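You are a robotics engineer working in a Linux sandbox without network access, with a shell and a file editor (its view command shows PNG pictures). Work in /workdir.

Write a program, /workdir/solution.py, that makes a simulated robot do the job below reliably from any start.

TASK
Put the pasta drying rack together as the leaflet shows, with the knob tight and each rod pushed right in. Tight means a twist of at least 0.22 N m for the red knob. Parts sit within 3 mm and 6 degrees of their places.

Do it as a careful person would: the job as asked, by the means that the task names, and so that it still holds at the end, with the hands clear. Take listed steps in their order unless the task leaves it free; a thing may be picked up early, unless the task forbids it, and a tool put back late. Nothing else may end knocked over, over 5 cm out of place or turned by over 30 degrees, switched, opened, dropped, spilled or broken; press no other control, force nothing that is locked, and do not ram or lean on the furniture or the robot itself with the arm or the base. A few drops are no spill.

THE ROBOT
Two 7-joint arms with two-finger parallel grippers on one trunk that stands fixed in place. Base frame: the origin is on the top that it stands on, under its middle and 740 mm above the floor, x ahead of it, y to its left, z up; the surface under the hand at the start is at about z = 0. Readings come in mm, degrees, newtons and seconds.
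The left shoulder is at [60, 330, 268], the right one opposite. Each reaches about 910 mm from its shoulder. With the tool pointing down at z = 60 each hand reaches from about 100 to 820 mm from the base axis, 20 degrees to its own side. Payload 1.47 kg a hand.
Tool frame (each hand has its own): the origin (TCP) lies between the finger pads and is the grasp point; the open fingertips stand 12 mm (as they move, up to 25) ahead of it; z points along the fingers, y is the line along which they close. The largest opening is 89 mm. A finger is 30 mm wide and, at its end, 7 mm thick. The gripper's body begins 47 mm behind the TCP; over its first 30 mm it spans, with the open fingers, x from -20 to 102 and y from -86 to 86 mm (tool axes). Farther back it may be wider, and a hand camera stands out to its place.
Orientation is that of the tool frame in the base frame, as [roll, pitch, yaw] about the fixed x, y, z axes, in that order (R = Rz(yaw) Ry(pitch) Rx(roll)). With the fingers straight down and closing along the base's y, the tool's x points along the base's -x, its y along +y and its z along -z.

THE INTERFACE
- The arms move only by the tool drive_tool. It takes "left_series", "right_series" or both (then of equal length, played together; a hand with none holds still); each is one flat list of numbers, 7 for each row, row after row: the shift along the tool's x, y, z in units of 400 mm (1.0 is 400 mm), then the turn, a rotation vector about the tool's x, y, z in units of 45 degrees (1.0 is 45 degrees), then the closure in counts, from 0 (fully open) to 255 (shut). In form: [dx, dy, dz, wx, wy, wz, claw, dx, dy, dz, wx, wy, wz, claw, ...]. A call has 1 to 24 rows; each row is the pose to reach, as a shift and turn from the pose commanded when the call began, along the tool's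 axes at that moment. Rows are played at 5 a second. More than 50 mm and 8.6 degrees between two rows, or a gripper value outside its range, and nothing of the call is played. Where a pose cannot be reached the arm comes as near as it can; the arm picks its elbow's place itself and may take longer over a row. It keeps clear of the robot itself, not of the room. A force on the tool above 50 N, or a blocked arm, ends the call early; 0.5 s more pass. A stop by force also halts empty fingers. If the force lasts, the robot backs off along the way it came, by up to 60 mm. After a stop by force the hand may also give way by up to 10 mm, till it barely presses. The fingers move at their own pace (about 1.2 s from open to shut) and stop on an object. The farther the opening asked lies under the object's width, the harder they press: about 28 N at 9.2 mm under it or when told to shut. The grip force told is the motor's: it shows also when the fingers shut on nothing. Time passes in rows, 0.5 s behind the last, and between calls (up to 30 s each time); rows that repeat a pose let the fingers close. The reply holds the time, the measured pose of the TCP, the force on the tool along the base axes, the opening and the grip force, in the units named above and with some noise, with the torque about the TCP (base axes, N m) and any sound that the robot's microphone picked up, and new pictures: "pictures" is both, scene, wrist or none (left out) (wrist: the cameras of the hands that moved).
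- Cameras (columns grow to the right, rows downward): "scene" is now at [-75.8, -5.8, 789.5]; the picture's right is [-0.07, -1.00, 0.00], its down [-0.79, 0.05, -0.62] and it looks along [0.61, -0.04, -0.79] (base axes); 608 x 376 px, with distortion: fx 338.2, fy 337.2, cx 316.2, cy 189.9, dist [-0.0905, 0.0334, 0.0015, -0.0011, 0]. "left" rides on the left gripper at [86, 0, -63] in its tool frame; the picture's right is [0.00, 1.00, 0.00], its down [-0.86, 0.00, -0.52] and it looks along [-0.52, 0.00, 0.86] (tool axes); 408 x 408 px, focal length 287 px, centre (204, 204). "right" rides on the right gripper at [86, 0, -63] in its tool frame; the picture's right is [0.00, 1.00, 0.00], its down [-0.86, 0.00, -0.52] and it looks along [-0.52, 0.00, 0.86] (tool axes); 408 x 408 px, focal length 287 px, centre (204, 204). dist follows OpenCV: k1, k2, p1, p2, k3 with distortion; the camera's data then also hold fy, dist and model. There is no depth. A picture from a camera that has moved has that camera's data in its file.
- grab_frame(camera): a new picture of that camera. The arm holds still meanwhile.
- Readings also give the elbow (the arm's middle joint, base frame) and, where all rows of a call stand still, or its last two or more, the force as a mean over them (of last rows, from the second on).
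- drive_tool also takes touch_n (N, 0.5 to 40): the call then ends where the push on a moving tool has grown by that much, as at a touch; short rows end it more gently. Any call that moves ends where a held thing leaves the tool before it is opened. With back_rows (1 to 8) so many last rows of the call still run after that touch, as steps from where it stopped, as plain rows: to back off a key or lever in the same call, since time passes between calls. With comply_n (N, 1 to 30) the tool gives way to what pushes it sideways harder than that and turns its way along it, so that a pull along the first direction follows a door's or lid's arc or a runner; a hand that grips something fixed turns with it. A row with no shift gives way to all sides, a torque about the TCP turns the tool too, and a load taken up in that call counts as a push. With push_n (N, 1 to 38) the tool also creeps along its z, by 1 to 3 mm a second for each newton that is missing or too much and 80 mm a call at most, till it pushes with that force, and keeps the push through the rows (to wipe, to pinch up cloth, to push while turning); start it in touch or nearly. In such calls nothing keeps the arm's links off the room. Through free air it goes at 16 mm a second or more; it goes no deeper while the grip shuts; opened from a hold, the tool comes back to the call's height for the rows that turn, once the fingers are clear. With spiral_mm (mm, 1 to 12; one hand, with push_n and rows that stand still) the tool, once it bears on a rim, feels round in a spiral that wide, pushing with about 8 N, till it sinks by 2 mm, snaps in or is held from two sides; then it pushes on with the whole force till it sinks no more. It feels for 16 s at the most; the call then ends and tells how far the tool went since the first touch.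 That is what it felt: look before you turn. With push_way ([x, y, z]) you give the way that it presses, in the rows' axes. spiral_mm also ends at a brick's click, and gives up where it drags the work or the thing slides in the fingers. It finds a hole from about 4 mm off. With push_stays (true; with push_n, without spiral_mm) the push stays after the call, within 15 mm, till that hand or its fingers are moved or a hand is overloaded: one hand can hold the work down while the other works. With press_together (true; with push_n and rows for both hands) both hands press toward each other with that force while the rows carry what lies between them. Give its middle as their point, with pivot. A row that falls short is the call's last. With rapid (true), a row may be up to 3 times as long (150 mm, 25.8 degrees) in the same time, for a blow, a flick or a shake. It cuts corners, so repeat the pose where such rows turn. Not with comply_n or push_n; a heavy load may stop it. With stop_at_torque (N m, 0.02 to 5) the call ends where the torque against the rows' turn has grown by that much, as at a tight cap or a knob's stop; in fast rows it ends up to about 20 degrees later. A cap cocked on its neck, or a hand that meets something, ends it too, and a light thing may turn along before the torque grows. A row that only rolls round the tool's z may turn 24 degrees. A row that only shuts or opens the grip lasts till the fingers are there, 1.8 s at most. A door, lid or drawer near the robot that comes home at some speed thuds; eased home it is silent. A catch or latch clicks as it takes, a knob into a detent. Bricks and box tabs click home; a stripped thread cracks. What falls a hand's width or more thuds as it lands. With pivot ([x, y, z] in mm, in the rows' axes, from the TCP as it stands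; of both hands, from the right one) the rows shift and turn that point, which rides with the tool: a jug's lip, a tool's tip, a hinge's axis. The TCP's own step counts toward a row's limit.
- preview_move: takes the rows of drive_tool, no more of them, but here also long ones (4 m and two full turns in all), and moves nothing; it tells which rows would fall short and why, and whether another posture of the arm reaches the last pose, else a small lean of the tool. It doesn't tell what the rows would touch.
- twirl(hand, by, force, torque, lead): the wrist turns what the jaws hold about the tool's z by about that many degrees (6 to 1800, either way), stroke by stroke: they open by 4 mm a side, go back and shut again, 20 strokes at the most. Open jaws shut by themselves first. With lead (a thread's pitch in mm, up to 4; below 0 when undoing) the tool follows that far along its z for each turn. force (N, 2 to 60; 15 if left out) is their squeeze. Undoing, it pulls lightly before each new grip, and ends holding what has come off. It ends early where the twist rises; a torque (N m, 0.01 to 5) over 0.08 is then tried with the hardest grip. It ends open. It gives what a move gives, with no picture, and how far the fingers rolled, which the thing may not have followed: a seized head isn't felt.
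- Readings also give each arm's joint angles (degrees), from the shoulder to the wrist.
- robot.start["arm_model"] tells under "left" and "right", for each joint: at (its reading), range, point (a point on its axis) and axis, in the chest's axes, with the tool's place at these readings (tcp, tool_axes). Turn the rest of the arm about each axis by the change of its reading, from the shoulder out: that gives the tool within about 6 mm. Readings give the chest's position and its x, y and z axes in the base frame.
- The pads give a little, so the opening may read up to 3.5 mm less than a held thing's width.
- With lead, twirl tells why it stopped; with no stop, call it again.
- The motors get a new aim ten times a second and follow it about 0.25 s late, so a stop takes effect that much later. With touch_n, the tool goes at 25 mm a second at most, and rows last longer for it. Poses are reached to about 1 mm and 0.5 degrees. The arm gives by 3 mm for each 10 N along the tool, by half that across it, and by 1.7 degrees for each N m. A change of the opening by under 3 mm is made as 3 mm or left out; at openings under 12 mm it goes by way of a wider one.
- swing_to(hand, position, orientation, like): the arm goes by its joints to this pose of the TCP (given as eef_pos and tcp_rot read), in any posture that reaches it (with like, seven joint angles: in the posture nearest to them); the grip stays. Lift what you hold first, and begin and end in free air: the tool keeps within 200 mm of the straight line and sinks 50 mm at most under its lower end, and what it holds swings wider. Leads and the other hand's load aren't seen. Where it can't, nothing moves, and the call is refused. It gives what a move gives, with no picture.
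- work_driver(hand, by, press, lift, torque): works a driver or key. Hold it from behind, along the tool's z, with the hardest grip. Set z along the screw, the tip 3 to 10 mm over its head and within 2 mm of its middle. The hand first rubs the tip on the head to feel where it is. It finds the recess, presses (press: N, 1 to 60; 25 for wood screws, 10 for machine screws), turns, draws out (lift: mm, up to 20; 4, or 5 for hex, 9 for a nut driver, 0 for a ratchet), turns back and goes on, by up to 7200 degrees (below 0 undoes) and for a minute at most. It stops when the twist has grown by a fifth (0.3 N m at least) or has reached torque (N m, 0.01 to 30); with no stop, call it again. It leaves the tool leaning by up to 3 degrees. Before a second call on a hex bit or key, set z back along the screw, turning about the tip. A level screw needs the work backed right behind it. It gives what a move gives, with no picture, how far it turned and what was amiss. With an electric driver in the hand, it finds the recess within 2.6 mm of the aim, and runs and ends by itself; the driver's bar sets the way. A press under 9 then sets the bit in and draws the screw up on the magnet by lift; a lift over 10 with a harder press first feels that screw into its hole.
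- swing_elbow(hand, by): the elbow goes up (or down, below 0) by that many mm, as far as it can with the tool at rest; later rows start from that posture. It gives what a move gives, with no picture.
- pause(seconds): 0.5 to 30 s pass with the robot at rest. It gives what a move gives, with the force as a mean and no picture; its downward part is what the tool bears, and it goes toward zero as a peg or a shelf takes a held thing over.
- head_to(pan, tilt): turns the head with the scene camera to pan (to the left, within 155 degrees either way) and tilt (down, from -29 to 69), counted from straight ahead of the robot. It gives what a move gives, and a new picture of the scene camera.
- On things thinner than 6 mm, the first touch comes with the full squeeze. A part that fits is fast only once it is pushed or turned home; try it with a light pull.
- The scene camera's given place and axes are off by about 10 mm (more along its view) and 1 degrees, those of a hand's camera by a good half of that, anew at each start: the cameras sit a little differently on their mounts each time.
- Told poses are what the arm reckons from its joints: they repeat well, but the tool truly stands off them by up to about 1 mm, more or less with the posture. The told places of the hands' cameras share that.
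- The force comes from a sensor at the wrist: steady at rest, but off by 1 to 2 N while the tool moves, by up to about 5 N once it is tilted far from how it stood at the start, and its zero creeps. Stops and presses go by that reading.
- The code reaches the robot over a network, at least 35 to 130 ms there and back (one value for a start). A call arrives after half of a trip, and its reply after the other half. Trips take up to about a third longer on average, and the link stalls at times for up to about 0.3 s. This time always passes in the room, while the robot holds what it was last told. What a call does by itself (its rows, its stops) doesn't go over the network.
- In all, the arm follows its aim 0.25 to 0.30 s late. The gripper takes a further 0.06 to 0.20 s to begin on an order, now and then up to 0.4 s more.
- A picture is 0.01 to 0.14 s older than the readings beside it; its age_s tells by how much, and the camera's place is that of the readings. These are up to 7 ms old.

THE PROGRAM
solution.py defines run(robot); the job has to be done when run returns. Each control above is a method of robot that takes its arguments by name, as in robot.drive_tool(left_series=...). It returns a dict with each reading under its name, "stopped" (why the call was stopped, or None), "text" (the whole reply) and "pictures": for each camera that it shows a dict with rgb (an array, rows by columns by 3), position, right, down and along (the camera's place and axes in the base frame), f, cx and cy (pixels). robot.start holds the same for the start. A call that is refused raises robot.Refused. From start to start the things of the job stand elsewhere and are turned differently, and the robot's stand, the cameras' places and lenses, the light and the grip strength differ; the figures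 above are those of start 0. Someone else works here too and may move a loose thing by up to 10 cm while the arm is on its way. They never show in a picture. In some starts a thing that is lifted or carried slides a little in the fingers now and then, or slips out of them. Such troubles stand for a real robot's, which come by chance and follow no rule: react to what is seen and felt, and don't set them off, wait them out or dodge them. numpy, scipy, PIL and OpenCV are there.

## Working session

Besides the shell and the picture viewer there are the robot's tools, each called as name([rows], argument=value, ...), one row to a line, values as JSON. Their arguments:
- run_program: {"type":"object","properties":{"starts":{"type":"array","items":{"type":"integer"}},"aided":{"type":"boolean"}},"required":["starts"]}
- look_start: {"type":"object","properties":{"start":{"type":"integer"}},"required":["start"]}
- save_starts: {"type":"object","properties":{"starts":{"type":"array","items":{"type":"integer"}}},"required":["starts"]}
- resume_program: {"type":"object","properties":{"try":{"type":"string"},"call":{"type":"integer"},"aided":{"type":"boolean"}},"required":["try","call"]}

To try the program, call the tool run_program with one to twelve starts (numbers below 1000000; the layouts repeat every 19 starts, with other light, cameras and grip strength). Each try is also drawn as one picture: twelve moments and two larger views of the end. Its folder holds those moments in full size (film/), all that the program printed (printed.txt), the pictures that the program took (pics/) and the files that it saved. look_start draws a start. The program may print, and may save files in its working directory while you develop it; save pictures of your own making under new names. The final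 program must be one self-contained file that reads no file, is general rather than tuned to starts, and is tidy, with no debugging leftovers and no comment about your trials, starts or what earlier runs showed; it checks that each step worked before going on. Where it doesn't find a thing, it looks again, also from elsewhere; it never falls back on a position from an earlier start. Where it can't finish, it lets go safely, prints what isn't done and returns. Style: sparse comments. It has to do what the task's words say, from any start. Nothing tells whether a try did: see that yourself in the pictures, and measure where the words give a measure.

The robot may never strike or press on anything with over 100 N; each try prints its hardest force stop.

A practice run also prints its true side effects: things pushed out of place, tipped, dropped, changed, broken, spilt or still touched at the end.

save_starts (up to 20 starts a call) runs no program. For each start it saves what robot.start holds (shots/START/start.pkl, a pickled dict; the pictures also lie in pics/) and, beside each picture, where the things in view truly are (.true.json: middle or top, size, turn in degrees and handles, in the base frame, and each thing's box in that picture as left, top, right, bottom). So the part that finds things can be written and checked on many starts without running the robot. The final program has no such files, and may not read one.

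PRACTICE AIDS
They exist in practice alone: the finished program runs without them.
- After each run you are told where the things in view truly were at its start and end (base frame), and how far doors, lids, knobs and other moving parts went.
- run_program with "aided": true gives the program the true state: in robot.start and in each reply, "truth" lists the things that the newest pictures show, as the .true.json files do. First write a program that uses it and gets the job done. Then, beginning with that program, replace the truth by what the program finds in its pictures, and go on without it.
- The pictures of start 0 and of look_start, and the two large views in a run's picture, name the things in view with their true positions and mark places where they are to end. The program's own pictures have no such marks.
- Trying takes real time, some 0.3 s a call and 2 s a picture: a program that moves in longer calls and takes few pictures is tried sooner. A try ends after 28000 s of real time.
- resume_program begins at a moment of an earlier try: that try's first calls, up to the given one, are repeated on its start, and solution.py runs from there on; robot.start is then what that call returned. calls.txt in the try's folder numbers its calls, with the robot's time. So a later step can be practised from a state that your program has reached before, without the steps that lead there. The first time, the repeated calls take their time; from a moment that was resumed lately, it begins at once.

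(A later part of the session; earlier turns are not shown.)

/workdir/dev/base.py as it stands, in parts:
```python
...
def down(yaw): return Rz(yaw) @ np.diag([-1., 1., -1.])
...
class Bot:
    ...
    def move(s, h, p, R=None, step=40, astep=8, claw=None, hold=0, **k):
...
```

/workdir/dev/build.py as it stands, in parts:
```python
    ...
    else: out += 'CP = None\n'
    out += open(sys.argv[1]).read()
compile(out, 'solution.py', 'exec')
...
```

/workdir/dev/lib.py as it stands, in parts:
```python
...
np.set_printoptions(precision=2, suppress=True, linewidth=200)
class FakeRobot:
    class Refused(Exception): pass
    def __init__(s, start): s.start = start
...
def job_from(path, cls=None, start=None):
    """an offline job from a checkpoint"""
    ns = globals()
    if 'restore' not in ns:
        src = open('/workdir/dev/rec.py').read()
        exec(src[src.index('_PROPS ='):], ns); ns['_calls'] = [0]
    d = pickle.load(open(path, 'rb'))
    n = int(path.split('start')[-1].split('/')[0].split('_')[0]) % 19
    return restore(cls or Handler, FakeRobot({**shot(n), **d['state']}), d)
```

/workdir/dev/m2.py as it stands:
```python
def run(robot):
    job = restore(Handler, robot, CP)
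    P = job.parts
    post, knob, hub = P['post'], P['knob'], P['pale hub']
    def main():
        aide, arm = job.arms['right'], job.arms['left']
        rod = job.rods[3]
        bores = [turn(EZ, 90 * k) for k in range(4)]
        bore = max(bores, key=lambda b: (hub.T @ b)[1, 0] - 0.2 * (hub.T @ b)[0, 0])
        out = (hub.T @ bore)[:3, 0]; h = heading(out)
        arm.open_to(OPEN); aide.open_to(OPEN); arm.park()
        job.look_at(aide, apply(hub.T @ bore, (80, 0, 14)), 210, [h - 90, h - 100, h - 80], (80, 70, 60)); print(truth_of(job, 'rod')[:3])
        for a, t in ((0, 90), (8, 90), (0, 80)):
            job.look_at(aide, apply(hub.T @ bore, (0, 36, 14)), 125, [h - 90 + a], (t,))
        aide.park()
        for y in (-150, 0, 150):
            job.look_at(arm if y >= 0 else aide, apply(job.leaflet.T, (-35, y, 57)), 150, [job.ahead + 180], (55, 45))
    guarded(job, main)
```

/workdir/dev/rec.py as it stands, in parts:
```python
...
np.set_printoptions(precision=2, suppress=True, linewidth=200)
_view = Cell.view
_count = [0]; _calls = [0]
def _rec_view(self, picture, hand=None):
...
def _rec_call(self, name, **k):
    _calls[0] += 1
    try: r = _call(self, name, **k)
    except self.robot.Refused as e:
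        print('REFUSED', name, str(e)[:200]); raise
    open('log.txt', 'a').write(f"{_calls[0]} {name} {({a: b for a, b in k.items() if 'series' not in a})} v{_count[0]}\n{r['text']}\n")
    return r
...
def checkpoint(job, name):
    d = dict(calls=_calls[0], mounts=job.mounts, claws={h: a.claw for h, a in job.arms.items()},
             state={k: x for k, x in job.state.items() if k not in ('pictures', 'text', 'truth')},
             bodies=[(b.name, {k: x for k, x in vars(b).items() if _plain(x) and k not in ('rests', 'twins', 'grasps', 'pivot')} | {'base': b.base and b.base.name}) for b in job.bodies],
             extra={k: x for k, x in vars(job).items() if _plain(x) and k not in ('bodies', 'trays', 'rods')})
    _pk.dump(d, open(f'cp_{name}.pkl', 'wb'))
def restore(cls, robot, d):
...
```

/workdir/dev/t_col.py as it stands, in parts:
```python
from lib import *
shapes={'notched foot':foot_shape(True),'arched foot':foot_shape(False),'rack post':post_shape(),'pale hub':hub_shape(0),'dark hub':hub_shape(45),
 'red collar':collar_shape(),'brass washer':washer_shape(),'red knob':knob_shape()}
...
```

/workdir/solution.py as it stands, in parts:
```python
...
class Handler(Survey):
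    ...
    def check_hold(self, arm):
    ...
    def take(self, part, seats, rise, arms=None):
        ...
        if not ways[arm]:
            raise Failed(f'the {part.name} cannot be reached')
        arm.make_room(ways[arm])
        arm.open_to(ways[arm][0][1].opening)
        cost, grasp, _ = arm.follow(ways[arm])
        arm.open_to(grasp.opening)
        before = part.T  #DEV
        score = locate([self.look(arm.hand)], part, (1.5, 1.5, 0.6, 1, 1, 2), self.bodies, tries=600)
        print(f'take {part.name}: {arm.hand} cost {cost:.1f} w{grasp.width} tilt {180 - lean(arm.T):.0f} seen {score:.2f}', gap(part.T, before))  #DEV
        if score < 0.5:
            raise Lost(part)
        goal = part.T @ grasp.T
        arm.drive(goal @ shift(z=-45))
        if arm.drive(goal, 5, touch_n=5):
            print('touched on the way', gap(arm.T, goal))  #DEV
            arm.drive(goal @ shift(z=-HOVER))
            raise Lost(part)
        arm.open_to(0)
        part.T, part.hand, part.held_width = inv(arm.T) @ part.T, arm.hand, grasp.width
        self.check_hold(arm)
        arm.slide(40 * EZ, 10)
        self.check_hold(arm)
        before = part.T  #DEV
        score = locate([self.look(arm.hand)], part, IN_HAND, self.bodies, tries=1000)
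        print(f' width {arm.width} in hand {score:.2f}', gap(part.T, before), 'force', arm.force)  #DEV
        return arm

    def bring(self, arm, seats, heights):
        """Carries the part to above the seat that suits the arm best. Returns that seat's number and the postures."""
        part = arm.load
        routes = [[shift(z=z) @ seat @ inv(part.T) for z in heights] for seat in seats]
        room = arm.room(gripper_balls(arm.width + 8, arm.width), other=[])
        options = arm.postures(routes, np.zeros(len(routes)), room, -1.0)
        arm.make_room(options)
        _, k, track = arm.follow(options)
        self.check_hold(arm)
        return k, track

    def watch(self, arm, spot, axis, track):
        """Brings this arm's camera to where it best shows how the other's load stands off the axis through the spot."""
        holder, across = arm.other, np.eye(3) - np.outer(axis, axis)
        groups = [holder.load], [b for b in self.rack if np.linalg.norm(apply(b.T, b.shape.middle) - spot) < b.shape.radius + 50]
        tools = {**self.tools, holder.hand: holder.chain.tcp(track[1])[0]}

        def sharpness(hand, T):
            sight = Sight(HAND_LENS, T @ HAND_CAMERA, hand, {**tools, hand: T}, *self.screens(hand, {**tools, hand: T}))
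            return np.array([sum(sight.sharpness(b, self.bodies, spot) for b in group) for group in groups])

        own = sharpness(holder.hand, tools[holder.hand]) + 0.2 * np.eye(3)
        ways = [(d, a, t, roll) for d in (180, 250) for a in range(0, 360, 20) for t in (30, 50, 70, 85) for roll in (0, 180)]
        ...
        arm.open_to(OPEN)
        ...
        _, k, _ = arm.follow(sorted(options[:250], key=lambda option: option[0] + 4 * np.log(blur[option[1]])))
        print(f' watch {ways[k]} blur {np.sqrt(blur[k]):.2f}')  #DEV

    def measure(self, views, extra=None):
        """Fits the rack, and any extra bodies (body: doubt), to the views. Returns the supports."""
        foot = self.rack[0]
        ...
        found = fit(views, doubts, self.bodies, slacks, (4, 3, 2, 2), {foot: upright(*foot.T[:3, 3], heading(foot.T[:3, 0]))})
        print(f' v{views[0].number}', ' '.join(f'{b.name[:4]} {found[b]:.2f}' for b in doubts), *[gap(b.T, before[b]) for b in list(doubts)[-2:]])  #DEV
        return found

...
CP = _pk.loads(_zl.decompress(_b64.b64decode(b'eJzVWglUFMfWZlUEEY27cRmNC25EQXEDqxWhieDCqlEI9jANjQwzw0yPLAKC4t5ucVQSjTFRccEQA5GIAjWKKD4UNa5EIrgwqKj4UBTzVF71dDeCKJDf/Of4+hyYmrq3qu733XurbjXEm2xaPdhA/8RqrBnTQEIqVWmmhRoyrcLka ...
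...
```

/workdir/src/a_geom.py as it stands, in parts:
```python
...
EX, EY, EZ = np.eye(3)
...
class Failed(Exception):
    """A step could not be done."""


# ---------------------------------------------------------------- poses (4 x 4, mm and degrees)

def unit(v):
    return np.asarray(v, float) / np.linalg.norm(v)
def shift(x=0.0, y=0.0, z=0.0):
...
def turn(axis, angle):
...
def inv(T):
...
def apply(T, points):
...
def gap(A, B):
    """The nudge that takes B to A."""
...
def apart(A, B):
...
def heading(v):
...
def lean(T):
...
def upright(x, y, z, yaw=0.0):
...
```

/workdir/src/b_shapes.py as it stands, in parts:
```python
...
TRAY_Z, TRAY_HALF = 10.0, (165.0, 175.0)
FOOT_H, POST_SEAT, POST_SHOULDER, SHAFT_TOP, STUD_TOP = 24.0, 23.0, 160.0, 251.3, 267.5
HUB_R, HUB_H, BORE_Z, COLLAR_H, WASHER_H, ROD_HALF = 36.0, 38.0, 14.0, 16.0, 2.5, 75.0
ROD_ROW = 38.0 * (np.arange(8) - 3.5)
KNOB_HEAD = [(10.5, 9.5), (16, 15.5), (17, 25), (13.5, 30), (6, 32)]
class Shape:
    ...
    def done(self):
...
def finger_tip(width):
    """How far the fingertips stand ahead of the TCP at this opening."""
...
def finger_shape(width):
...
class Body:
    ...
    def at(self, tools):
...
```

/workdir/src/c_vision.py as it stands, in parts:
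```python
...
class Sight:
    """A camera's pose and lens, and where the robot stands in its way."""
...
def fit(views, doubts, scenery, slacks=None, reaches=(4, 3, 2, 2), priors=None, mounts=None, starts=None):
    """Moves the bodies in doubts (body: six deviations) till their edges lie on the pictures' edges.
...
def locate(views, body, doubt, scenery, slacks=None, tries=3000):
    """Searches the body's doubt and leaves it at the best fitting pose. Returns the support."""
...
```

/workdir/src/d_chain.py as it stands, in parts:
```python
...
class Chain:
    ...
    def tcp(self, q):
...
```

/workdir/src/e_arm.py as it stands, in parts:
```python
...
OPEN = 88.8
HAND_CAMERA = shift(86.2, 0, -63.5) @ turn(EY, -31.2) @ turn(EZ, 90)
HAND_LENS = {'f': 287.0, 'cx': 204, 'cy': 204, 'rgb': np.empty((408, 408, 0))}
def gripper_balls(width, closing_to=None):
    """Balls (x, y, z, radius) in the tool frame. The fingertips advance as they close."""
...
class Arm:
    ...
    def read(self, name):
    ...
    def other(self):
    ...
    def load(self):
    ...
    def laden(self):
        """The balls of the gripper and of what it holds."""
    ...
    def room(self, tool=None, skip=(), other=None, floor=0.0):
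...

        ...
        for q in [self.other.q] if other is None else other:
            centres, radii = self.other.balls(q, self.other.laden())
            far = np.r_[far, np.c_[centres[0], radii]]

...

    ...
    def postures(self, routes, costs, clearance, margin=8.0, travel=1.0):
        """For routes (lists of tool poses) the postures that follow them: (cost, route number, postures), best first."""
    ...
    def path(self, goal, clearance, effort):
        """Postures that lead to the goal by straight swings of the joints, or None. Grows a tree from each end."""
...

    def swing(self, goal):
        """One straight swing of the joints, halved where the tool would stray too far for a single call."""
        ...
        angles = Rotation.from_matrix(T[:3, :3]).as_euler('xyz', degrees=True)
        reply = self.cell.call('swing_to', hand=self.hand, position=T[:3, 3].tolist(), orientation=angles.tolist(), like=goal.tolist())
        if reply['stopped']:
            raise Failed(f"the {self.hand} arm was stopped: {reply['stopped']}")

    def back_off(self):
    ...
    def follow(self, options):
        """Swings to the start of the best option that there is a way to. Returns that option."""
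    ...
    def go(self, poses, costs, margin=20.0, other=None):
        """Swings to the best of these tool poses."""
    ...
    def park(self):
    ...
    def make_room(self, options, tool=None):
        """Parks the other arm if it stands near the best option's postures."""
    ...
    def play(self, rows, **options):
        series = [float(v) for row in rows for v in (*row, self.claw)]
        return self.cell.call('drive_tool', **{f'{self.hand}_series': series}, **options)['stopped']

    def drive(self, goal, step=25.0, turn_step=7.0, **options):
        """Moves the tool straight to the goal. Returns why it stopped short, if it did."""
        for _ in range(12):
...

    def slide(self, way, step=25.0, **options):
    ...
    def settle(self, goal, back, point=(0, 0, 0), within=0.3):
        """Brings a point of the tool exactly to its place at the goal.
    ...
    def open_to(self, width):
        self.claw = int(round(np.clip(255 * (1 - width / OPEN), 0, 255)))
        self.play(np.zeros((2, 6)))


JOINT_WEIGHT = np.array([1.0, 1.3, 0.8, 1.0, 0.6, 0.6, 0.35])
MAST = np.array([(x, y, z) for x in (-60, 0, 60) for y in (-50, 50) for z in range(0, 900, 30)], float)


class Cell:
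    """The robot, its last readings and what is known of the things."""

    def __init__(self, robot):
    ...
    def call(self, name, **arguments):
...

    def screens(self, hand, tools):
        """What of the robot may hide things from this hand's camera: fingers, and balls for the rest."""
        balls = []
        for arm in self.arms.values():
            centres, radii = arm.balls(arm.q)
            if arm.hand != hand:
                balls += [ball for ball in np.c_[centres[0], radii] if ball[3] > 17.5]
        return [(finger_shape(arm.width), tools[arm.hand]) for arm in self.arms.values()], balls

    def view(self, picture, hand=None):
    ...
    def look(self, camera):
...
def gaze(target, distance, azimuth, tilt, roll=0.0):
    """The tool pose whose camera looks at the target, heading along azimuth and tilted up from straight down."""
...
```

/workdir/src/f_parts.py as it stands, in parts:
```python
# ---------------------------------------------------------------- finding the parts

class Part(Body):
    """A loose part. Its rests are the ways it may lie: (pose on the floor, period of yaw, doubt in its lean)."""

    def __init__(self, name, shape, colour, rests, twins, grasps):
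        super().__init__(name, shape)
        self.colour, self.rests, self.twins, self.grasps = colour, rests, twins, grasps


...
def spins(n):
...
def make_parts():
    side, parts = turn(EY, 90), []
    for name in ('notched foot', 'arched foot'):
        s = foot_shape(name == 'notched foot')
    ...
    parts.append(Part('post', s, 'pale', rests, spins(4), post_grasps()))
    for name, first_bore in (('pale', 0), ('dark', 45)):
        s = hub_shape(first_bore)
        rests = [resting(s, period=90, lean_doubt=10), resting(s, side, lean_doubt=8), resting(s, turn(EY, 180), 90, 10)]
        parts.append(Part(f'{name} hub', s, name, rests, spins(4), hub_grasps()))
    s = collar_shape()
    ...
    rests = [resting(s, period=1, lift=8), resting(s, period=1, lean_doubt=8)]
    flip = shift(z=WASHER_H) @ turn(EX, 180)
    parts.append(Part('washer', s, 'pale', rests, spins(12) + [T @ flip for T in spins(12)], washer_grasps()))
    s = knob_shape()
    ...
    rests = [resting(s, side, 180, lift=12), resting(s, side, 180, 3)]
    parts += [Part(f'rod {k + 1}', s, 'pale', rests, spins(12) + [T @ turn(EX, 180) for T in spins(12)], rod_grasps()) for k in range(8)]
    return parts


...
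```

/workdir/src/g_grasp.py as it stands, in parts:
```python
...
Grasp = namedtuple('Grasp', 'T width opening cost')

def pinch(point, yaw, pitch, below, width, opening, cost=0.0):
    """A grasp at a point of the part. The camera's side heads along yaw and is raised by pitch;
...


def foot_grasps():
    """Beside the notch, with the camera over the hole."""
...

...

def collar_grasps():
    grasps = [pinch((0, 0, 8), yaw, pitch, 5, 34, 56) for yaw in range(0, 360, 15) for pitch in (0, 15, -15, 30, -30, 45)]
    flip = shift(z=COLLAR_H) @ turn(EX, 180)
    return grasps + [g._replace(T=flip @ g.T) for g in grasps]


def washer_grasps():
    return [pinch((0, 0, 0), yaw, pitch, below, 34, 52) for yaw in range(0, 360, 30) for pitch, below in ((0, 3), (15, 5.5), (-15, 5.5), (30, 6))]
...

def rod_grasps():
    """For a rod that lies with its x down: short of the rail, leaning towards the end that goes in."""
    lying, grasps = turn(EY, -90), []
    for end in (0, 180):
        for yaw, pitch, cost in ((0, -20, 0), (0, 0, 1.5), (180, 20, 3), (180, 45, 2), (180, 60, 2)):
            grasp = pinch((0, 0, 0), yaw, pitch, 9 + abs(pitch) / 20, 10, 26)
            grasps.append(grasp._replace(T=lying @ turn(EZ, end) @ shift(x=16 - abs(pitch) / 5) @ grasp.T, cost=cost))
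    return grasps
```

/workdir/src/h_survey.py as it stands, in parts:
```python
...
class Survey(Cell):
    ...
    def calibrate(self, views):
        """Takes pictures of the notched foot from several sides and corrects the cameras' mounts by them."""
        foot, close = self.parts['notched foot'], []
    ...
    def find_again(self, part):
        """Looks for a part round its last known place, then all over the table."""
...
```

```bash
cd /workdir && git init -q 2>/dev/null; printf 'runs/\nshots/\nstart*/\n__pycache__/\n' > .gitignore; git add -A >/dev/null 2>&1; git -c user.name=a -c user.email=a@b commit -qm "before rod step" ; python3 - <<'E'
import re
def sub(f, a, b, n=1):
    s=open(f).read(); assert a in s, (f,a); open(f,'w').write(s.replace(a,b) if n==0 else s.replace(a,b,n))
sub('src/a_geom.py','''    """A step could not be done."""
''','''    """A step could not be done."""


class Lost(Exception):
    """A part has left the fingers, or isn't where it was."""
''')
sub('src/b_shapes.py','''HUB_R, HUB_H, BORE_Z, COLLAR_H, WASHER_H, ROD_HALF = 36.0, 38.0, 14.0, 16.0, 2.5, 75.0
''','''HUB_R, HUB_H, BORE_Z, BORE_DEPTH, COLLAR_H, WASHER_H, ROD_HALF = 36.0, 38.0, 13.7, 22.0, 16.0, 2.5, 75.0
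FIRST_BORE = {'pale hub': 0, 'dark hub': 45}
''')
f='src/f_parts.py'
sub(f,'''    """A loose part. Its rests are the ways it may lie: (pose on the floor, period of yaw, doubt in its lean)."""

    def __init__(self, name, shape, colour, rests, twins, grasps):
        super().__init__(name, shape)
        self.colour, self.rests, self.twins, self.grasps = colour, rests, twins, grasps
''','''    """A part of the rack. Its rests are the ways it may lie: (pose on the floor, period of yaw, doubt in its lean).

    It looks the same when turned by one of its twins, or turned over by one of its flips."""

    def __init__(self, name, shape, colour, rests, twins, grasps, flips=()):
        super().__init__(name, shape)
        self.colour, self.rests, self.twins, self.grasps = colour, rests, twins, grasps
        self.flips = [np.eye(4), *flips]
        self.play = self.origin = self.held_width = None
''')
sub(f,'''    for name, first_bore in (('pale', 0), ('dark', 45)):''','''    for name, first_bore in FIRST_BORE.items():''')
sub(f,'''Part(f'{name} hub', s, name, rests''','''Part(name, s, name[:4], rests''')
sub(f,'''    flip = shift(z=COLLAR_H) @ turn(EX, 180)
    parts.append(Part('collar', s, 'red', rests, spins(4) + [T @ flip for T in spins(4)], collar_grasps()))''','''    parts.append(Part('collar', s, 'red', rests, spins(4), collar_grasps(), [shift(z=COLLAR_H) @ turn(EX, 180)]))''')
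sub(f,'''    flip = shift(z=WASHER_H) @ turn(EX, 180)
    parts.append(Part('washer', s, 'pale', rests, spins(12) + [T @ flip for T in spins(12)], washer_grasps()))''','''    parts.append(Part('washer', s, 'pale', rests, spins(12), washer_grasps()))''')
sub(f,'''spins(12) + [T @ turn(EX, 180) for T in spins(12)], rod_grasps())''','''spins(12), rod_grasps(), [turn(EX, 180)])''')
f='src/g_grasp.py'
s=open(f).read()
a=s.index('def pinch('); b=s.index('def foot_grasps')
s=s[:a]+'''def grip(point, yaw, pitch, beyond, width, opening, cost=0.0):
    """A grasp with the fingertips beyond a point of the part. The camera's side heads along yaw and is raised by pitch."""
    T = shift(*point) @ turn(EZ, yaw) @ turn(EY, -pitch) @ turn(EX, 180) @ shift(z=beyond - finger_tip(width))
    return Grasp(T, width, opening, cost)


def pinch(point, yaw, pitch, below, width, opening, cost=0.0):
    """A grip from above whose lowest corners end `below` the point."""
    beyond = (below - 15 * abs(np.sin(np.radians(pitch)))) / np.cos(np.radians(pitch))
    return grip(point, yaw, pitch, beyond, width, opening, cost + abs(pitch) / 12)


'''+s[b:]
a=s.index('def collar_grasps'); b=s.index('def washer_grasps')
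s=s[:a]+'''def collar_grasps():
    return [pinch((0, 0, 8), yaw, pitch, 5, 34, 56) for yaw in range(0, 360, 15) for pitch in (0, 15, -15, 30, -30, 45)]


'''+s[b:]
s=s[:s.index('def rod_grasps')]+'''def rod_grasps():
    """For a rod that lies with its x down: on the half that stays outside, short of the rail."""
    ways = ((0, 0, 0), (0, -20, -1.5), (180, 45, -1), (180, 60, -2))
    grasps = [pinch((16 - abs(pitch) / 5, 0, 0), yaw, pitch, 9 + abs(pitch) / 20, 10, 26, cost) for yaw, pitch, cost in ways]
    return [g._replace(T=turn(EY, -90) @ g.T) for g in grasps]


# The other hand's holds on the rack, in the post's frame: on the pale hub's rim, or over knob, washer and boss.
SIDE_HOLDS = [grip((0, 0, POST_SHOULDER + 13), yaw, pitch, 14, 72, OPEN, cost)
              for yaw in range(0, 360, 20) for pitch, cost in ((85, 0), (70, 0.3), (-85, 0), (-70, 0.3))]
TOP_HOLDS = [pinch((0, 0, 258), yaw, pitch, 15, 34, 56, -abs(pitch) / 15) for yaw in range(0, 360, 30) for pitch in (0, 25, -25, -45)]
'''
open(f,'w').write(s)
f='src/e_arm.py'
sub(f,'''            centres, radii = self.other.balls(q, self.other.laden())''','''            centres, radii = self.other.balls(q, None if self.other.load in skip else self.other.laden())''')
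sub(f,'''        reply = self.cell.call('swing_to', hand=self.hand, position=T[:3, 3].tolist(), orientation=angles.tolist(), like=goal.tolist())
        if reply['stopped']:
            raise Failed(f"the {self.hand} arm was stopped: {reply['stopped']}")
''','''        stopped = self.act('swing_to', hand=self.hand, position=T[:3, 3].tolist(), orientation=angles.tolist(), like=goal.tolist())
        if stopped:
            raise Failed(f'the {self.hand} arm was stopped: {stopped}')
''')
sub(f,'''    def swing(self, goal):''','''    def check_hold(self):
        part = self.load
        if part and abs(self.width - part.held_width + 1.5) > 4:
            part.T, part.hand = part.at(self.cell.tools), None
            raise Lost(part)

    def act(self, name, **arguments):
        """Makes a move. Returns why it stopped short, if it did."""
        stopped = self.cell.call(name, **arguments)['stopped']
        self.check_hold()
        return stopped

    def swing(self, goal):''')
sub(f,'''        return self.cell.call('drive_tool', **{f'{self.hand}_series': series}, **options)['stopped']''','''        return self.act('drive_tool', **{f'{self.hand}_series': series}, **options)''')
sub(f,'''        """Moves the tool straight to the goal. Returns why it stopped short, if it did."""''','''        """Moves the tool straight to the goal."""''')
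sub(f,'''        self.play(np.zeros((2, 6)))
''','''        self.play(np.zeros((2, 6)))

    def let_go(self, way=None):
        """Opens the fingers a little and draws them away, by default straight back."""
        part = self.load
        if part:
            part.T, part.hand = part.at(self.cell.tools), None
        self.open_to(self.width + 14)
        self.slide(-50 * self.T[:3, 2] if way is None else way, 10, touch_n=8)
''')
for f in ('src/h_survey.py',):
    s=open(f).read(); s=re.sub(r"print\((.*?)(, end=' \| ')?\)  #DEV", r"note(\1)  #DEV", s); open(f,'w').write(s)
sub('dev/rec.py','''_view = Cell.view
''','''def note(*a): print(f'[{_calls[0]} v{_count[0]}]', *a, file=open('notes.txt', 'a'))
_view = Cell.view
''')
sub('dev/rec.py',"""('rests', 'twins', 'grasps', 'pivot')""","""('rests', 'twins', 'grasps', 'flips')""")
sub('dev/rec.py',"""print('REFUSED', name""","""note('REFUSED', name""")
sub('dev/lib.py','class FakeRobot','note = print\nclass FakeRobot')
sub('dev/lib.py','cls or Handler','cls or Builder')
E
cat > src/i_handle.py <<'E'
# ---------------------------------------------------------------- taking and placing

HOVER = 65.0
IN_HAND = (1.5, 0.5, 1.5, 1.0, 2.5, 1.5)
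Way = namedtuple('Way', 'cost grasp track lying')


class Handler(Survey):
    """Takes parts, carries them and feels them into their places."""

    @property
    def rack(self):
        """The mounted parts but for the rods, each after its base."""
        return [part for part in self.parts.values() if part.seat is not None and part not in self.rods]

    def reach_costs(self, arm, part, grasps, seats, away):
        """For each grasp, the least cost of holding the part at one of the seats and away from it."""
        tools = [seat @ g.T for g in grasps for seat in seats]
        room = arm.room(gripper_balls(grasps[0].width + 8, grasps[0].width), [part], [])
        costs = np.full(len(grasps), np.inf)
        for cost, k, _ in arm.postures([[shift(*away) @ T, T] for T in tools], np.zeros(len(tools)), room, 1.0, 0)[::-1]:
            costs[k // len(seats)] = cost
        return costs

    def ways_to_take(self, arm, part, seats, away):
        """The ways of taking the part so that it can be brought to a seat, best first."""
        ways = []
        for kind in {(g.opening, g.width) for g in part.grasps}:
            picks = [(g, part.T @ flip) for g in part.grasps for flip in part.flips]
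            picks = [(g, T) for g, T in picks if (g.opening, g.width) == kind and (T @ g.T)[2, 2] < -0.3]
            if not picks:
                continue
            routes = [[T @ g.T @ shift(z=-HOVER), T @ g.T, shift(z=40) @ T @ g.T] for g, T in picks]
            options = arm.postures(routes, [g.cost for g, _ in picks], arm.room(gripper_balls(*kind), [part], []), 1.0, 0.5)
            numbers = list(dict.fromkeys(k for _, k, _ in options))[:40]
            if numbers:
                later = dict(zip(numbers, self.reach_costs(arm, part, [picks[k][0] for k in numbers], seats, away)))
                ways += [Way(cost + later[k], picks[k][0], track, picks[k][1]) for cost, k, track in options if later.get(k, np.inf) < np.inf]
        return sorted(ways, key=lambda way: way.cost)

    def take(self, choices, seats, away):
        """Picks up a part by the best of the choices (arm, part). Returns the arm."""
        for arm, part in choices:
            if arm.load is part:
                return arm
        plans = [(arm, part, self.ways_to_take(arm, part, seats, away)) for arm, part in choices]
        plans = [plan for plan in plans if plan[2]]
        if not plans:
            raise Failed(f'the {choices[0][1].name} cannot be reached')
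        arm, part, ways = min(plans, key=lambda p: p[2][0].cost + np.linalg.norm(p[0].chain.shoulder - p[1].T[:3, 3]) / 100)
        arm.make_room(ways)
        arm.open_to(ways[0].grasp.opening)
        cost, grasp, _, part.T = arm.follow(ways)
        if grasp.opening != ways[0].grasp.opening:
            arm.open_to(grasp.opening)
        before = part.T  #DEV
        score = locate([self.look(arm.hand)], part, (1.5, 1.5, 0.6, 1, 1, 2), self.bodies, tries=600)
        note(f'take {part.name}: {arm.hand} cost {cost:.1f} w{grasp.width} tilt {180 - lean(arm.T):.0f} seen {score:.2f}', gap(part.T, before))  #DEV
        if score < 0.5:
            raise Lost(part)
        goal = part.T @ grasp.T
        arm.drive(goal @ shift(z=-45))
        if arm.drive(goal, 5, touch_n=5):
            note('touched on the way', gap(arm.T, goal))  #DEV
            arm.drive(goal @ shift(z=-HOVER))
            raise Lost(part)
        arm.open_to(0)
        part.origin, part.T, part.hand, part.held_width = part.T, inv(arm.T) @ part.T, arm.hand, grasp.width
        arm.check_hold()
        arm.slide(40 * EZ, 10)
        before = part.T  #DEV
        score = locate([self.look(arm.hand)], part, IN_HAND, self.bodies, tries=1000)
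        note(f' width {arm.width} in hand {score:.2f}', gap(part.T, before), 'force', arm.force)  #DEV
        return arm

    def bring(self, arm, seats, heights):
        """Carries the part to above the seat that suits the arm best. Returns that seat's number and the postures."""
        routes = [[shift(z=z) @ seat @ inv(arm.load.T) for z in heights] for seat in seats]
        room = arm.room(gripper_balls(arm.width + 8, arm.width), other=[])
        options = arm.postures(routes, np.zeros(len(routes)), room, -1.0)
        arm.make_room(options)
        return arm.follow(options)[1:]

    def put_down(self, arm, places):
        part = arm.load
        place = places[self.bring(arm, places, (45, 0))[0]]
        locate([self.look(arm.hand)], part, IN_HAND, self.bodies, tries=1000)
        if not arm.drive(shift(z=12) @ place @ inv(part.T), 6, touch_n=5):
            arm.slide(-18 * EZ, 2, touch_n=3)
        note(' put down', gap(part.at(self.tools), place))  #DEV
        arm.let_go()

    def blurs(self, arm, poses, track, spot, axis):
        """For each pose of this arm: how unsure its picture and the other hand's would leave the load's offset from the axis."""
        holder, across = arm.other, np.eye(3) - np.outer(axis, axis)
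        groups = [holder.load], [b for b in self.rack if np.linalg.norm(apply(b.T, b.shape.middle) - spot) < b.shape.radius + 50]
        tools = {**self.tools, holder.hand: holder.chain.tcp(track[1])[0]}

        def sharpness(hand, T):
            sight = Sight(HAND_LENS, T @ HAND_CAMERA, hand, {**tools, hand: T}, *self.screens(hand, {**tools, hand: T}, False))
            return np.array([sum(sight.sharpness(b, self.bodies, spot) for b in group) for group in groups])

        own = sharpness(holder.hand, tools[holder.hand]) + 0.2 * np.eye(3)
        return [np.trace(across @ np.linalg.inv(own + sharpness(arm.hand, T)).sum(0)) for T in poses]

    def watch(self, arm, spot, track):
        """Brings this arm's camera to where it best shows the other's load over the spot."""
        ways = [(d, a, t, roll) for d in (180, 250) for a in range(0, 360, 20) for t in (30, 50, 70, 85) for roll in (0, 180)]
        poses = [gaze(spot, *way) for way in ways]
        arm.open_to(OPEN)
        options = arm.postures([[T] for T in poses], np.zeros(len(ways)), arm.room(other=track), 10, 0.3)[:250]
        numbers = list({option[1] for option in options})
        blur = dict(zip(numbers, self.blurs(arm, [poses[k] for k in numbers], track, spot, EZ)))
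        _, k, _ = arm.follow(sorted(options, key=lambda option: option[0] + 4 * np.log(blur[option[1]])))
        note(f' watch {ways[k]} blur {np.sqrt(blur[k]):.2f}')  #DEV

    def both(self, arm):
        return [self.look(arm.hand), self.look(arm.other.hand)]

    def measure(self, views, extra=None):
        """Fits the rack, and any extra bodies (body: doubt), to the views. Returns the supports."""
        foot = self.rack[0]
        doubts = {**{part: part.play for part in self.rack}, **(extra or {})}
        slacks = [(0.25, 0.08)] + [(1.0, 0.15)] * (len(views) - 1)
        before = {b: b.T for b in doubts}  #DEV
        found = fit(views, doubts, self.bodies, slacks, (4, 3, 2, 2), {foot: upright(*foot.T[:3, 3], heading(foot.T[:3, 0]))})
        for rod in self.rods:
            if rod.base and rod not in doubts:
                rod.T = rod.base.T @ rod.seat
        note('  ', ' '.join(f'{b.name[:4]} {found[b]:.2f}' for b in doubts), *[gap(b.T, before[b]) for b in (self.rack[-1], *(extra or ()))][:2])  #DEV
        return found

    def line_up(self, arm, goal):
        """Brings the held part to the pose that `goal` gives for the rack as last seen, looking again after each move."""
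        part, views = arm.load, self.both(arm)
        locate(views, part, IN_HAND, self.bodies, tries=1000)
        self.measure(views, {part: IN_HAND})
        for _ in range(4):
            arm.drive(goal() @ inv(part.T), 10)
            self.measure(self.both(arm), {part: IN_HAND})
            if apart(goal(), part.at(self.tools))[0] < 1.5:
                break

    def feel_in(self, arm, mouth, point, depth, fit_within):
        """Dabs the held part round the pose where it begins to engage, along its z, till it sinks in by the depth."""
        goal, out = mouth @ inv(arm.load.T), mouth[:3, 2]
        point = apply(arm.load.T, point)
        places = np.mgrid[-3:3.1:0.2, -3:3.1:0.2].reshape(2, -1).T @ mouth[:3, :2].T
        belief = 1 / (1 + (places ** 2).sum(1) / 1.5) ** 2
        near = np.exp(-((places[:, None] - places) ** 2).sum(2) / 0.4)
        scale = fit_within / 0.6
        for _ in range(8):
            arm.settle(shift(*(scale * places[(near @ belief).argmax()] + 3 * out)) @ goal, out, point, fit_within / 2)
            if not arm.slide(-(3 + depth) * out, 1.4, touch_n=3):
                return True
            missed = apply(arm.T, point) - apply(goal, point)
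            note('  dab', missed, arm.force)  #DEV
            belief *= 1 - 0.9 * np.exp(-(np.cross(places - missed / scale, out) ** 2).sum(1) ** 2 / 0.2)
            arm.slide(max(3 - missed @ out, 3) * out)
        return False

    def team_up(self, arm, options, holds, costs, skip, sweeps=(0,)):
        """The arm goes to its best option that leaves the other a hold on the rack, and that one takes hold.

        The arm's wrist may roll by the sweeps. Returns the option's number."""
        aide, post, plans = arm.other, self.parts['post'], []
        routes = [[post.T @ g.T @ shift(z=-HOVER), post.T @ g.T] for g in holds]
        tool = gripper_balls(holds[0].opening, holds[0].width)
        for cost, k, track in options:
            if len(plans) < 8 and sum(plan[1] == k for plan in plans) < 2:
                taken = [q + sweep * np.eye(7)[6] for q in track for sweep in sweeps]
                helps = aide.postures(routes, costs, aide.room(tool, skip, taken), 5, 0.3)
                if helps:
                    plans.append((cost + helps[0][0], k, track, helps))
        plans.sort(key=lambda plan: plan[0])
        arm.make_room(plans)
        cost, k, _, helps = arm.follow(plans)
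        aide.open_to(holds[0].opening)
        hold = holds[aide.follow(helps)[1]]
        note(f' team {cost:.1f}', arm.T[:3, 2], 'aide', aide.T[:3, 2], f'{heading(aide.T[:3, 0]):.0f}')  #DEV
        self.measure(self.both(aide))
        stopped = aide.drive(post.T @ hold.T, 5, touch_n=4)
        if not stopped:
            aide.settle(post.T @ hold.T, -aide.T[:3, 2], within=0.5)
            aide.open_to(0)
        note(' hold', stopped, aide.width, aide.force)  #DEV
        if stopped or abs(aide.width - hold.width) > 4:
            raise Lost(self.rack[0])
        return k
E
cat > src/j_build.py <<'E'
# ---------------------------------------------------------------- the leaflet's steps

# Heights over the seat: where the part is clear of the rack, where its hole or tenon engages, where it is let go.
# The play is how far it may sit off its seat.
Fit = namedtuple('Fit', 'part base seat clear entry drop play')
LOOSE = (0.35, 0.35, 0.3, 0.2, 0.2, 2.5)
STACK = [
    Fit('arched foot', 'notched foot', turn(EZ, 90), 12, 12, 0, (0.5, 0.5, 0.2, 0.1, 0.1, 1)),
    Fit('post', 'arched foot', shift(z=1), 23, 23, 0, (0.4, 0.4, 0.3, 0.2, 0.2, 2.5)),
    Fit('pale hub', 'post', shift(z=160), 107.5, 91.3, 12, LOOSE),
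    Fit('collar', 'post', shift(z=198), 69.5, 53.3, 2, LOOSE),
    Fit('dark hub', 'post', shift(z=214), 53.5, 37.3, 0, LOOSE),
    Fit('washer', 'post', shift(z=252), 15.5, 15.5, 3.5, LOOSE),
    Fit('knob', 'post', shift(z=254.5), 13, 13, 5, (0.3, 0.3, 4, 0.5, 0.5, 3))]
BORES = [(hub, turn(EZ, first + 90 * k) @ shift(HUB_R - BORE_DEPTH + ROD_HALF, 0, BORE_Z) @ turn(EY, 90))
         for hub, first in FIRST_BORE.items() for k in (0, 2, 1, 3)]
DROOP = shift(z=-65) @ turn(EY, 2) @ shift(z=65)
TWIST = 0.3


class Builder(Handler):
    """Puts the rack together."""

    def either_arm(self, part):
        return [(arm, part) for arm in self.arms.values()]

    def choose_site(self):
        """Where on the table the crossed feet have most room, near the middle of both arms' reach."""
        foot = self.parts['notched foot']
        things = [b for b in self.bodies if b is not foot and b not in self.trays]
        points = np.concatenate([apply(b.T, b.shape.skin) for b in things])
        tree = cKDTree(points[points[:, 2] < 60, :2])
        rim = np.array([(x, y, 0) for x in np.linspace(-110, 110, 9) for y in (-22, 0, 22)])
        rim = np.r_[rim, apply(turn(EZ, 90), rim)]
        centres = apply(self.leaflet.T, [(x, y, 0) for x in range(150, 270, 6) for y in range(-240, 240, 3)]) * [1, 1, 0]
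        best = []
        for yaw in range(0, 90, 3):
            points = centres[:, None] + apply(turn(EZ, yaw), rim)
            free = tree.query(points[..., :2], distance_upper_bound=60)[0] - 15
            for tray in self.trays:
                free = np.minimum(free, (np.abs(apply(inv(tray.T), points)[..., :2]) - TRAY_HALF).max(-1))
            cost = 8 * np.exp(-free.min(1) / 6) + np.linalg.norm(centres - (475, 30, 0), axis=1) / 60
            best.append((cost.min(), upright(*centres[cost.argmin()], yaw), free.min(1)[cost.argmin()]))
        note('site', min(best, key=lambda b: b[0])[1][:2, 3], heading(min(best, key=lambda b: b[0])[1][:3, 0]), min(best, key=lambda b: b[0])[2])  #DEV
        return min(best, key=lambda b: b[0])[1]

    def set_foot(self):
        foot, site = self.parts['notched foot'], self.choose_site()
        places = [site @ spin for spin in spins(4)]
        arm = self.take(self.either_arm(foot), places, 45 * EZ)
        self.put_down(arm, places)
        foot.T = upright(*foot.T[:2, 3], 0, heading(foot.T[:3, 0]))
        score = locate([self.look(arm.hand)], foot, (2, 2, 0.5, 0.05, 0.05, 2), self.bodies, tries=600)
        note(f' foot {score:.2f}', foot.T[:3, 3])  #DEV
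        if score < 0.5:
            raise Lost(foot)
        foot.seat, foot.play = np.eye(4), (1.5, 1.5, 0.3, 0.05, 0.05, 1)

    def mate(self, step):
        """Sets a part on its base from above."""
        part, base = self.parts[step.part], self.parts[step.base]
        seats = [step.seat @ twin for twin in part.twins]
        arm = self.take(self.either_arm(part), [shift(z=step.drop) @ base.T @ s for s in seats], (step.clear + 40 - step.drop) * EZ)
        k, track = self.bring(arm, [base.T @ s for s in seats], (step.clear + 40, step.clear + 6, step.drop))

        def lifted(height):
            return shift(z=height) @ base.T @ seats[k]

        self.watch(arm.other, apply(base.T @ step.seat, (0, 0, step.entry + 5)), track)
        for _ in range(3):
            self.line_up(arm, lambda: lifted(step.clear + 6))
            if self.feel_in(arm, lifted(step.entry), (0, 0, 0), 3.5, 0.6):
                break
            arm.drive(lifted(step.clear + 6) @ inv(part.T), 10)
        else:
            raise Failed(f'the {part.name} does not go on')
        stopped = arm.slide((step.drop + 2 - step.entry) * EZ, 2.5, touch_n=4)
        note(' down', bool(stopped), gap(part.at(self.tools), lifted(0)), arm.force)  #DEV
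        part.base, part.seat, part.play = base, seats[k], step.play
        arm.let_go()
        if step.part != 'knob':
            part.T = lifted(0)
        self.measure(self.both(arm), {part: (1, 1, 3, 2, 2, 3)})
        note(' off', gap(inv(base.T) @ part.T, seats[k]))  #DEV

    def tighten(self):
        """One hand holds the pale hub while the other screws the knob down."""
        knob, post = self.parts['knob'], self.parts['post']
        arm = min(self.arms.values(), key=lambda a: np.linalg.norm(a.chain.shoulder - knob.T[:3, 3]) + 100 * (a.hand == 'left'))

        def tools():
            centred = post.T @ shift(z=(inv(post.T) @ knob.T)[2, 3])
            return [centred @ pinch((0, 0, 20), yaw, 0, 9, 34, 46).T for yaw in range(0, 360, 20)]

        arm.open_to(56)
        options = arm.postures([[T @ shift(z=-HOVER), T] for T in tools()], np.zeros(18), arm.room(skip=self.rack, other=[]), 5, 0.3)
        options.sort(key=lambda option: option[0] + abs(option[2][0][6]) / 40)
        k = self.team_up(arm, options, SIDE_HOLDS, [g.cost for g in SIDE_HOLDS], [self.parts['pale hub']], range(0, 360, 30))
        self.measure(self.both(arm))
        arm.drive(tools()[k], 5, touch_n=4)
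        arm.settle(tools()[k], EZ)
        arm.open_to(46)
        top = arm.T[2, 3]
        for _ in range(10):
            reply = self.call('twirl', hand=arm.hand, by=900, force=15, torque=TWIST, lead=1.0)
            note(' twirl', reply['stopped'], reply.get('fingers rolled'), reply.get('strokes'), f'{top - arm.T[2, 3]:.1f}', arm.width, arm.force, arm.read('ft_torque'))  #DEV
            if 'rose to the torque' in (reply['stopped'] or ''):
                break
        else:
            raise Failed('the knob does not get tight')
        arm.claw = int(255 * (1 - arm.width / OPEN))
        arm.let_go()
        knob.T = post.T @ knob.seat
        self.measure(self.both(arm))
        note(' knob', gap(inv(post.T) @ knob.T, knob.seat))  #DEV
        knob.play = LOOSE
        arm.other.let_go(-HOVER * arm.other.T[:3, 2])

    def take_rod(self, seats, away):
        """The arm that is nearer to the rods leaves the other those it can reach."""
        loose = [rod for rod in self.rods if rod.seat is None]
        for arm in self.arms.values():
            if arm.load:
                return arm
        far = max(self.arms.values(), key=lambda a: np.linalg.norm(a.chain.shoulder - loose[0].T[:3, 3]))
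        loose.sort(key=lambda rod: np.linalg.norm(far.chain.shoulder - rod.T[:3, 3]))
        return self.take([(far, loose[0]), (far.other, loose[-1])], seats, away)

    def fit_rod(self, hub_name, bore):
        """One hand holds the rack by its top while the other pushes a rod to the bottom of the bore."""
        hub, post = self.parts[hub_name], self.parts['post']
        seats, out = [bore @ spin for spin in spins(12)], (hub.T @ bore)[:3, 2]
        arm = self.take_rod([hub.T @ s for s in seats], 55 * out)
        rod, aide = arm.load, arm.other
        tools = [hub.T @ s @ inv(rod.T) for s in seats]
        routes = [[shift(*55 * out) @ T, shift(*28 * out) @ T, T, T @ shift(z=-50)] for T in tools]
        options = arm.postures(routes, [1.5 * (1 + T[2, 2]) for T in tools], arm.room(gripper_balls(24, 10), other=[]), 5, 0.3)
        if not options:
            raise Failed('a bore cannot be reached')
        blurs = self.blurs(aide, [post.T @ g.T for g in TOP_HOLDS], options[0][2], apply(hub.T @ bore, (0, 0, -50)), out)
        mounted = [part for part in self.parts.values() if part.seat is not None]
        k = self.team_up(arm, options, TOP_HOLDS, [g.cost for g in TOP_HOLDS] + 2 * np.log(blurs), mounted + [rod])

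        def drawn(length):
            return hub.T @ seats[k] @ shift(z=length)

        for _ in range(3):
            self.line_up(arm, lambda: drawn(BORE_DEPTH + 7))
            if self.feel_in(arm, drawn(BORE_DEPTH), (0, 0, -ROD_HALF), 11, 1.3):
                break
        else:
            raise Failed('a rod does not go in')
        stopped = arm.slide(-22 * out, 1.4, touch_n=4)
        note(' in', bool(stopped), (inv(drawn(0)) @ rod.at(self.tools))[:3, 3], arm.force @ out, aide.force @ out)  #DEV
        arm.let_go()
        rod.base, rod.seat, rod.T = hub, bore @ DROOP, hub.T @ bore @ DROOP
        self.measure(self.both(arm), {rod: (1.5, 2, 3, 1.5, 1, 0.01)})
        note(' sits', gap(inv(hub.T @ bore) @ rod.T, np.eye(4)))  #DEV
        aide.let_go()

    def steps(self):
        yield 'finding the parts', self.survey, ()
        yield 'the notched foot', self.set_foot, ()
        for step in STACK:
            yield f'the {step.part}', self.mate, (step,)
        yield 'tightening the knob', self.tighten, ()
        for k, bore in enumerate(BORES):
            yield f'rod {k + 1}', self.fit_rod, bore

    def recover(self, part):
        for arm in self.arms.values():
            if not arm.load and arm.claw == 255:
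                arm.let_go()
        self.find_again(part)

    def attempt(self, step, arguments):
        for _ in range(4):
            try:
                return step(*arguments)
            except Lost as lost:
                note('LOST', lost.args[0].name, self.state.get('stopped'))  #DEV
                self.recover(lost.args[0])
        raise Failed('too many mishaps')
E
python3 - <<'E'
def sub(f, a, b, n=1):
    s=open(f).read(); assert a in s, (f,a); open(f,'w').write(s.replace(a,b,n))
sub('/workdir/src/e_arm.py','''    def screens(self, hand, tools):
        """What of the robot may hide things from this hand's camera: fingers, and balls for the rest."""
        balls = []
        for arm in self.arms.values():
            centres, radii = arm.balls(arm.q)
            if arm.hand != hand:
                balls += [ball for ball in np.c_[centres[0], radii] if ball[3] > 17.5]
        return [(finger_shape(arm.width), tools[arm.hand]) for arm in self.arms.values()], balls
''','''    def screens(self, hand, tools, links=True):
        """What of the robot may hide things from this hand's camera: fingers, and balls for the rest."""
        balls = []
        for arm in self.arms.values():
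            if arm.hand != hand:
                gripper = gripper_balls(arm.width)
                centres, radii = arm.balls(arm.q, gripper[:0])
                balls += list(np.c_[centres[0], radii]) * links
                balls += [ball for ball in np.c_[apply(tools[arm.hand], gripper[:, :3]), gripper[:, 3]] if ball[3] > 17.5]
        return [(finger_shape(arm.width), tools[arm.hand]) for arm in self.arms.values()], balls
''')
E
cat > dev/go.py <<'E'
def run(robot):
    job = Builder(robot) if CP is None else restore(Builder, robot, CP)
    first = 0 if CP is None else job.done
    t0 = _time.time()
    try:
        for n, (name, step, arguments) in enumerate(job.steps()):
            if first <= n < LAST:
                note('==', n, name, f"t={job.state['t']:.0f} real={_time.time() - t0:.0f}")
                job.attempt(step, arguments)
                job.done = n + 1
                checkpoint(job, f'{n + 1:02d}')
        for arm in job.arms.values(): arm.park()
    except Exception as e:
        import traceback
        note(traceback.format_exc()); print('step', n, repr(e)); checkpoint(job, 'crash')
E
python3 - <<'E'
s=open('/workdir/dev/build.py').read()
s=s.replace("    out += open(sys.argv[1]).read()","    import os\n    out += f\"LAST = {os.environ.get('LAST', 99)}\\n\" + open(sys.argv[1]).read()")
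open('/workdir/dev/build.py','w').write(s)
E
cat > /tmp/a.py <<'E'
import sys; sys.path.insert(0,'dev')
from lib import *
for i in (2,9,13):
    job=job_from(f'runs/009_start{i}/cp_survey.pkl'); t0=time.time(); job.choose_site(); print(time.time()-t0)
E
OMP_NUM_THREADS=1 python3 /tmp/a.py; python3 dev/build.py dev/go.py
```

```text
site [476.53  33.3 ] 45.0 25.77355647214398
3.9336163997650146
site [477.94  33.63] 45.0 25.771842702335732
3.7792880535125732
site [499.77 -12.07] 0.0 26.977822321139
3.06823992729187bash: git: command not found
```

```bash
cd /workdir && rm -f .gitignore && mkdir -p bak && cp -r src bak/src_$(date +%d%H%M)
```

```text
(no output)
```

run_program(starts=[2,11], aided=true)

```text
start 2: the program ran to its end; ended at 1125 s after 622 calls; force stops 0; side effects: none; picture: runs/027_start2/film.png
truly, at the start (base frame, mm): notched foot middle [548.0, 68.0, 12.0], turned -8.0 degrees; arched foot middle [388.0, -280.0, 22.0], turned 90.0 degrees; rack post middle [464.0, -261.0, 35.0], turned -180.0 degrees; pale hub middle [553.0, -385.0, 29.0], turned 90.0 degrees; drying rod middle [654.0, 342.0, 27.0], turned 7.0 degrees; drying rod middle [616.0, 338.0, 27.0], turned 7.0 degrees; drying rod middle [578.0, 333.0, 27.0], turned 7.0 degrees; drying rod middle [541.0, 329.0, 27.0], turned 7.0 degrees; red collar middle [656.0, -388.0, 18.0], turned 136.0 degrees; dark hub middle [553.0, -275.0, 29.0], turned 90.0 degrees; drying rod middle [503.0, 324.0, 27.0], turned 7.0 degrees; drying rod middle [465.0, 320.0, 27.0], turned 7.0 degrees; drying rod middle [427.0, 315.0, 27.0], turned 7.0 degrees; drying rod middle [390.0, 311.0, 27.0], turned 7.0 degrees; brass washer middle [638.0, -320.0, 19.0], turned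 90.0 degrees; red knob middle [663.0, -199.0, 26.0], turned -129.0 degrees
truly, at the end (base frame, mm): notched foot middle [477.0, 36.0, 12.0], turned -47.0 degrees; arched foot middle [477.0, 36.0, 12.0], turned -137.0 degrees; rack post middle [477.0, 36.0, 135.0], turned 43.0 degrees; pale hub middle [477.0, 36.0, 180.0], turned 135.0 degrees; drying rod middle [540.0, 100.0, 172.0], turned -52.0 degrees; drying rod middle [414.0, -28.0, 172.0], turned -42.0 degrees; drying rod middle [413.0, 98.0, 172.0], turned -132.0 degrees; drying rod middle [541.0, -28.0, 171.0], turned -137.0 degrees; dark hub middle [477.0, 36.0, 234.0], turned 135.0 degrees; drying rod middle [477.0, 126.0, 225.0], turned -171.0 degrees; drying rod middle [479.0, -54.0, 225.0], turned 2.0 degrees; drying rod middle [388.0, 34.0, 225.0], turned -86.0 degrees; drying rod middle [567.0, 34.0, 225.0], turned -99.0 degrees; brass washer middle [477.0, 36.0, 254.0], turned 135.0 degrees; red knob middle [477.0, 36.0, 271.0], turned -121.0 degrees; rod board middle [516.0, 366.0, 14.0], turned 97.0 degrees

start 11: the program ran to its end; ended at 428 s after 254 calls; force stops 0; side effects: none; picture: runs/027_start11/film.png
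truly, at the start (base frame, mm): notched foot middle [450.0, 103.0, 12.0], turned -153.0 degrees; arched foot middle [388.0, -180.0, 22.0], turned 90.0 degrees; rack post middle [464.0, -161.0, 35.0], turned -180.0 degrees; pale hub middle [552.0, -340.0, 28.0], turned 108.0 degrees; drying rod middle [630.0, 416.0, 27.0], turned -1.0 degrees; drying rod middle [592.0, 417.0, 27.0], turned -1.0 degrees; drying rod middle [554.0, 417.0, 27.0], turned -1.0 degrees; drying rod middle [516.0, 417.0, 27.0], turned -1.0 degrees; red collar middle [574.0, -21.0, 18.0], turned 1.0 degrees; dark hub middle [553.0, -175.0, 29.0], turned 90.0 degrees; drying rod middle [478.0, 418.0, 27.0], turned -1.0 degrees; drying rod middle [440.0, 418.0, 27.0], turned -1.0 degrees; drying rod middle [402.0, 418.0, 27.0], turned -1.0 degrees; drying rod middle [364.0, 419.0, 27.0], turned -1.0 degrees; brass washer middle [638.0, -220.0, 19.0], turned 90.0 degrees; red knob middle [638.0, -130.0, 26.0], turned 90.0 degrees
truly, at the end (base frame, mm): notched foot middle [478.0, 133.0, 12.0], turned -136.0 degrees; arched foot middle [478.0, 134.0, 12.0], turned -45.0 degrees; rack post middle [478.0, 134.0, 135.0], turned 44.0 degrees; pale hub middle [479.0, 133.0, 180.0], turned -137.0 degrees; drying rod middle [630.0, 416.0, 27.0], turned -1.0 degrees; red collar middle [479.0, 133.0, 207.0], turned 44.0 degrees; dark hub middle [478.0, 133.0, 234.0], turned 134.0 degrees; drying rod middle [402.0, 418.0, 27.0], turned -1.0 degrees; drying rod middle [364.0, 419.0, 27.0], turned -1.0 degrees; brass washer middle [478.0, 134.0, 254.0], turned -136.0 degrees; red knob middle [478.0, 134.0, 279.0], turned 133.0 degrees; pasta rack leaflet middle [216.0, 39.0, 133.0], turned 92.0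 degrees; hub board middle [513.0, -160.0, 18.0], turned 90.0 degrees
step 9 Failed('the right arm was stopped: stopped (right hand): the arm was blocked (forearm on something outside); the commanded pose is now the measured one')
```

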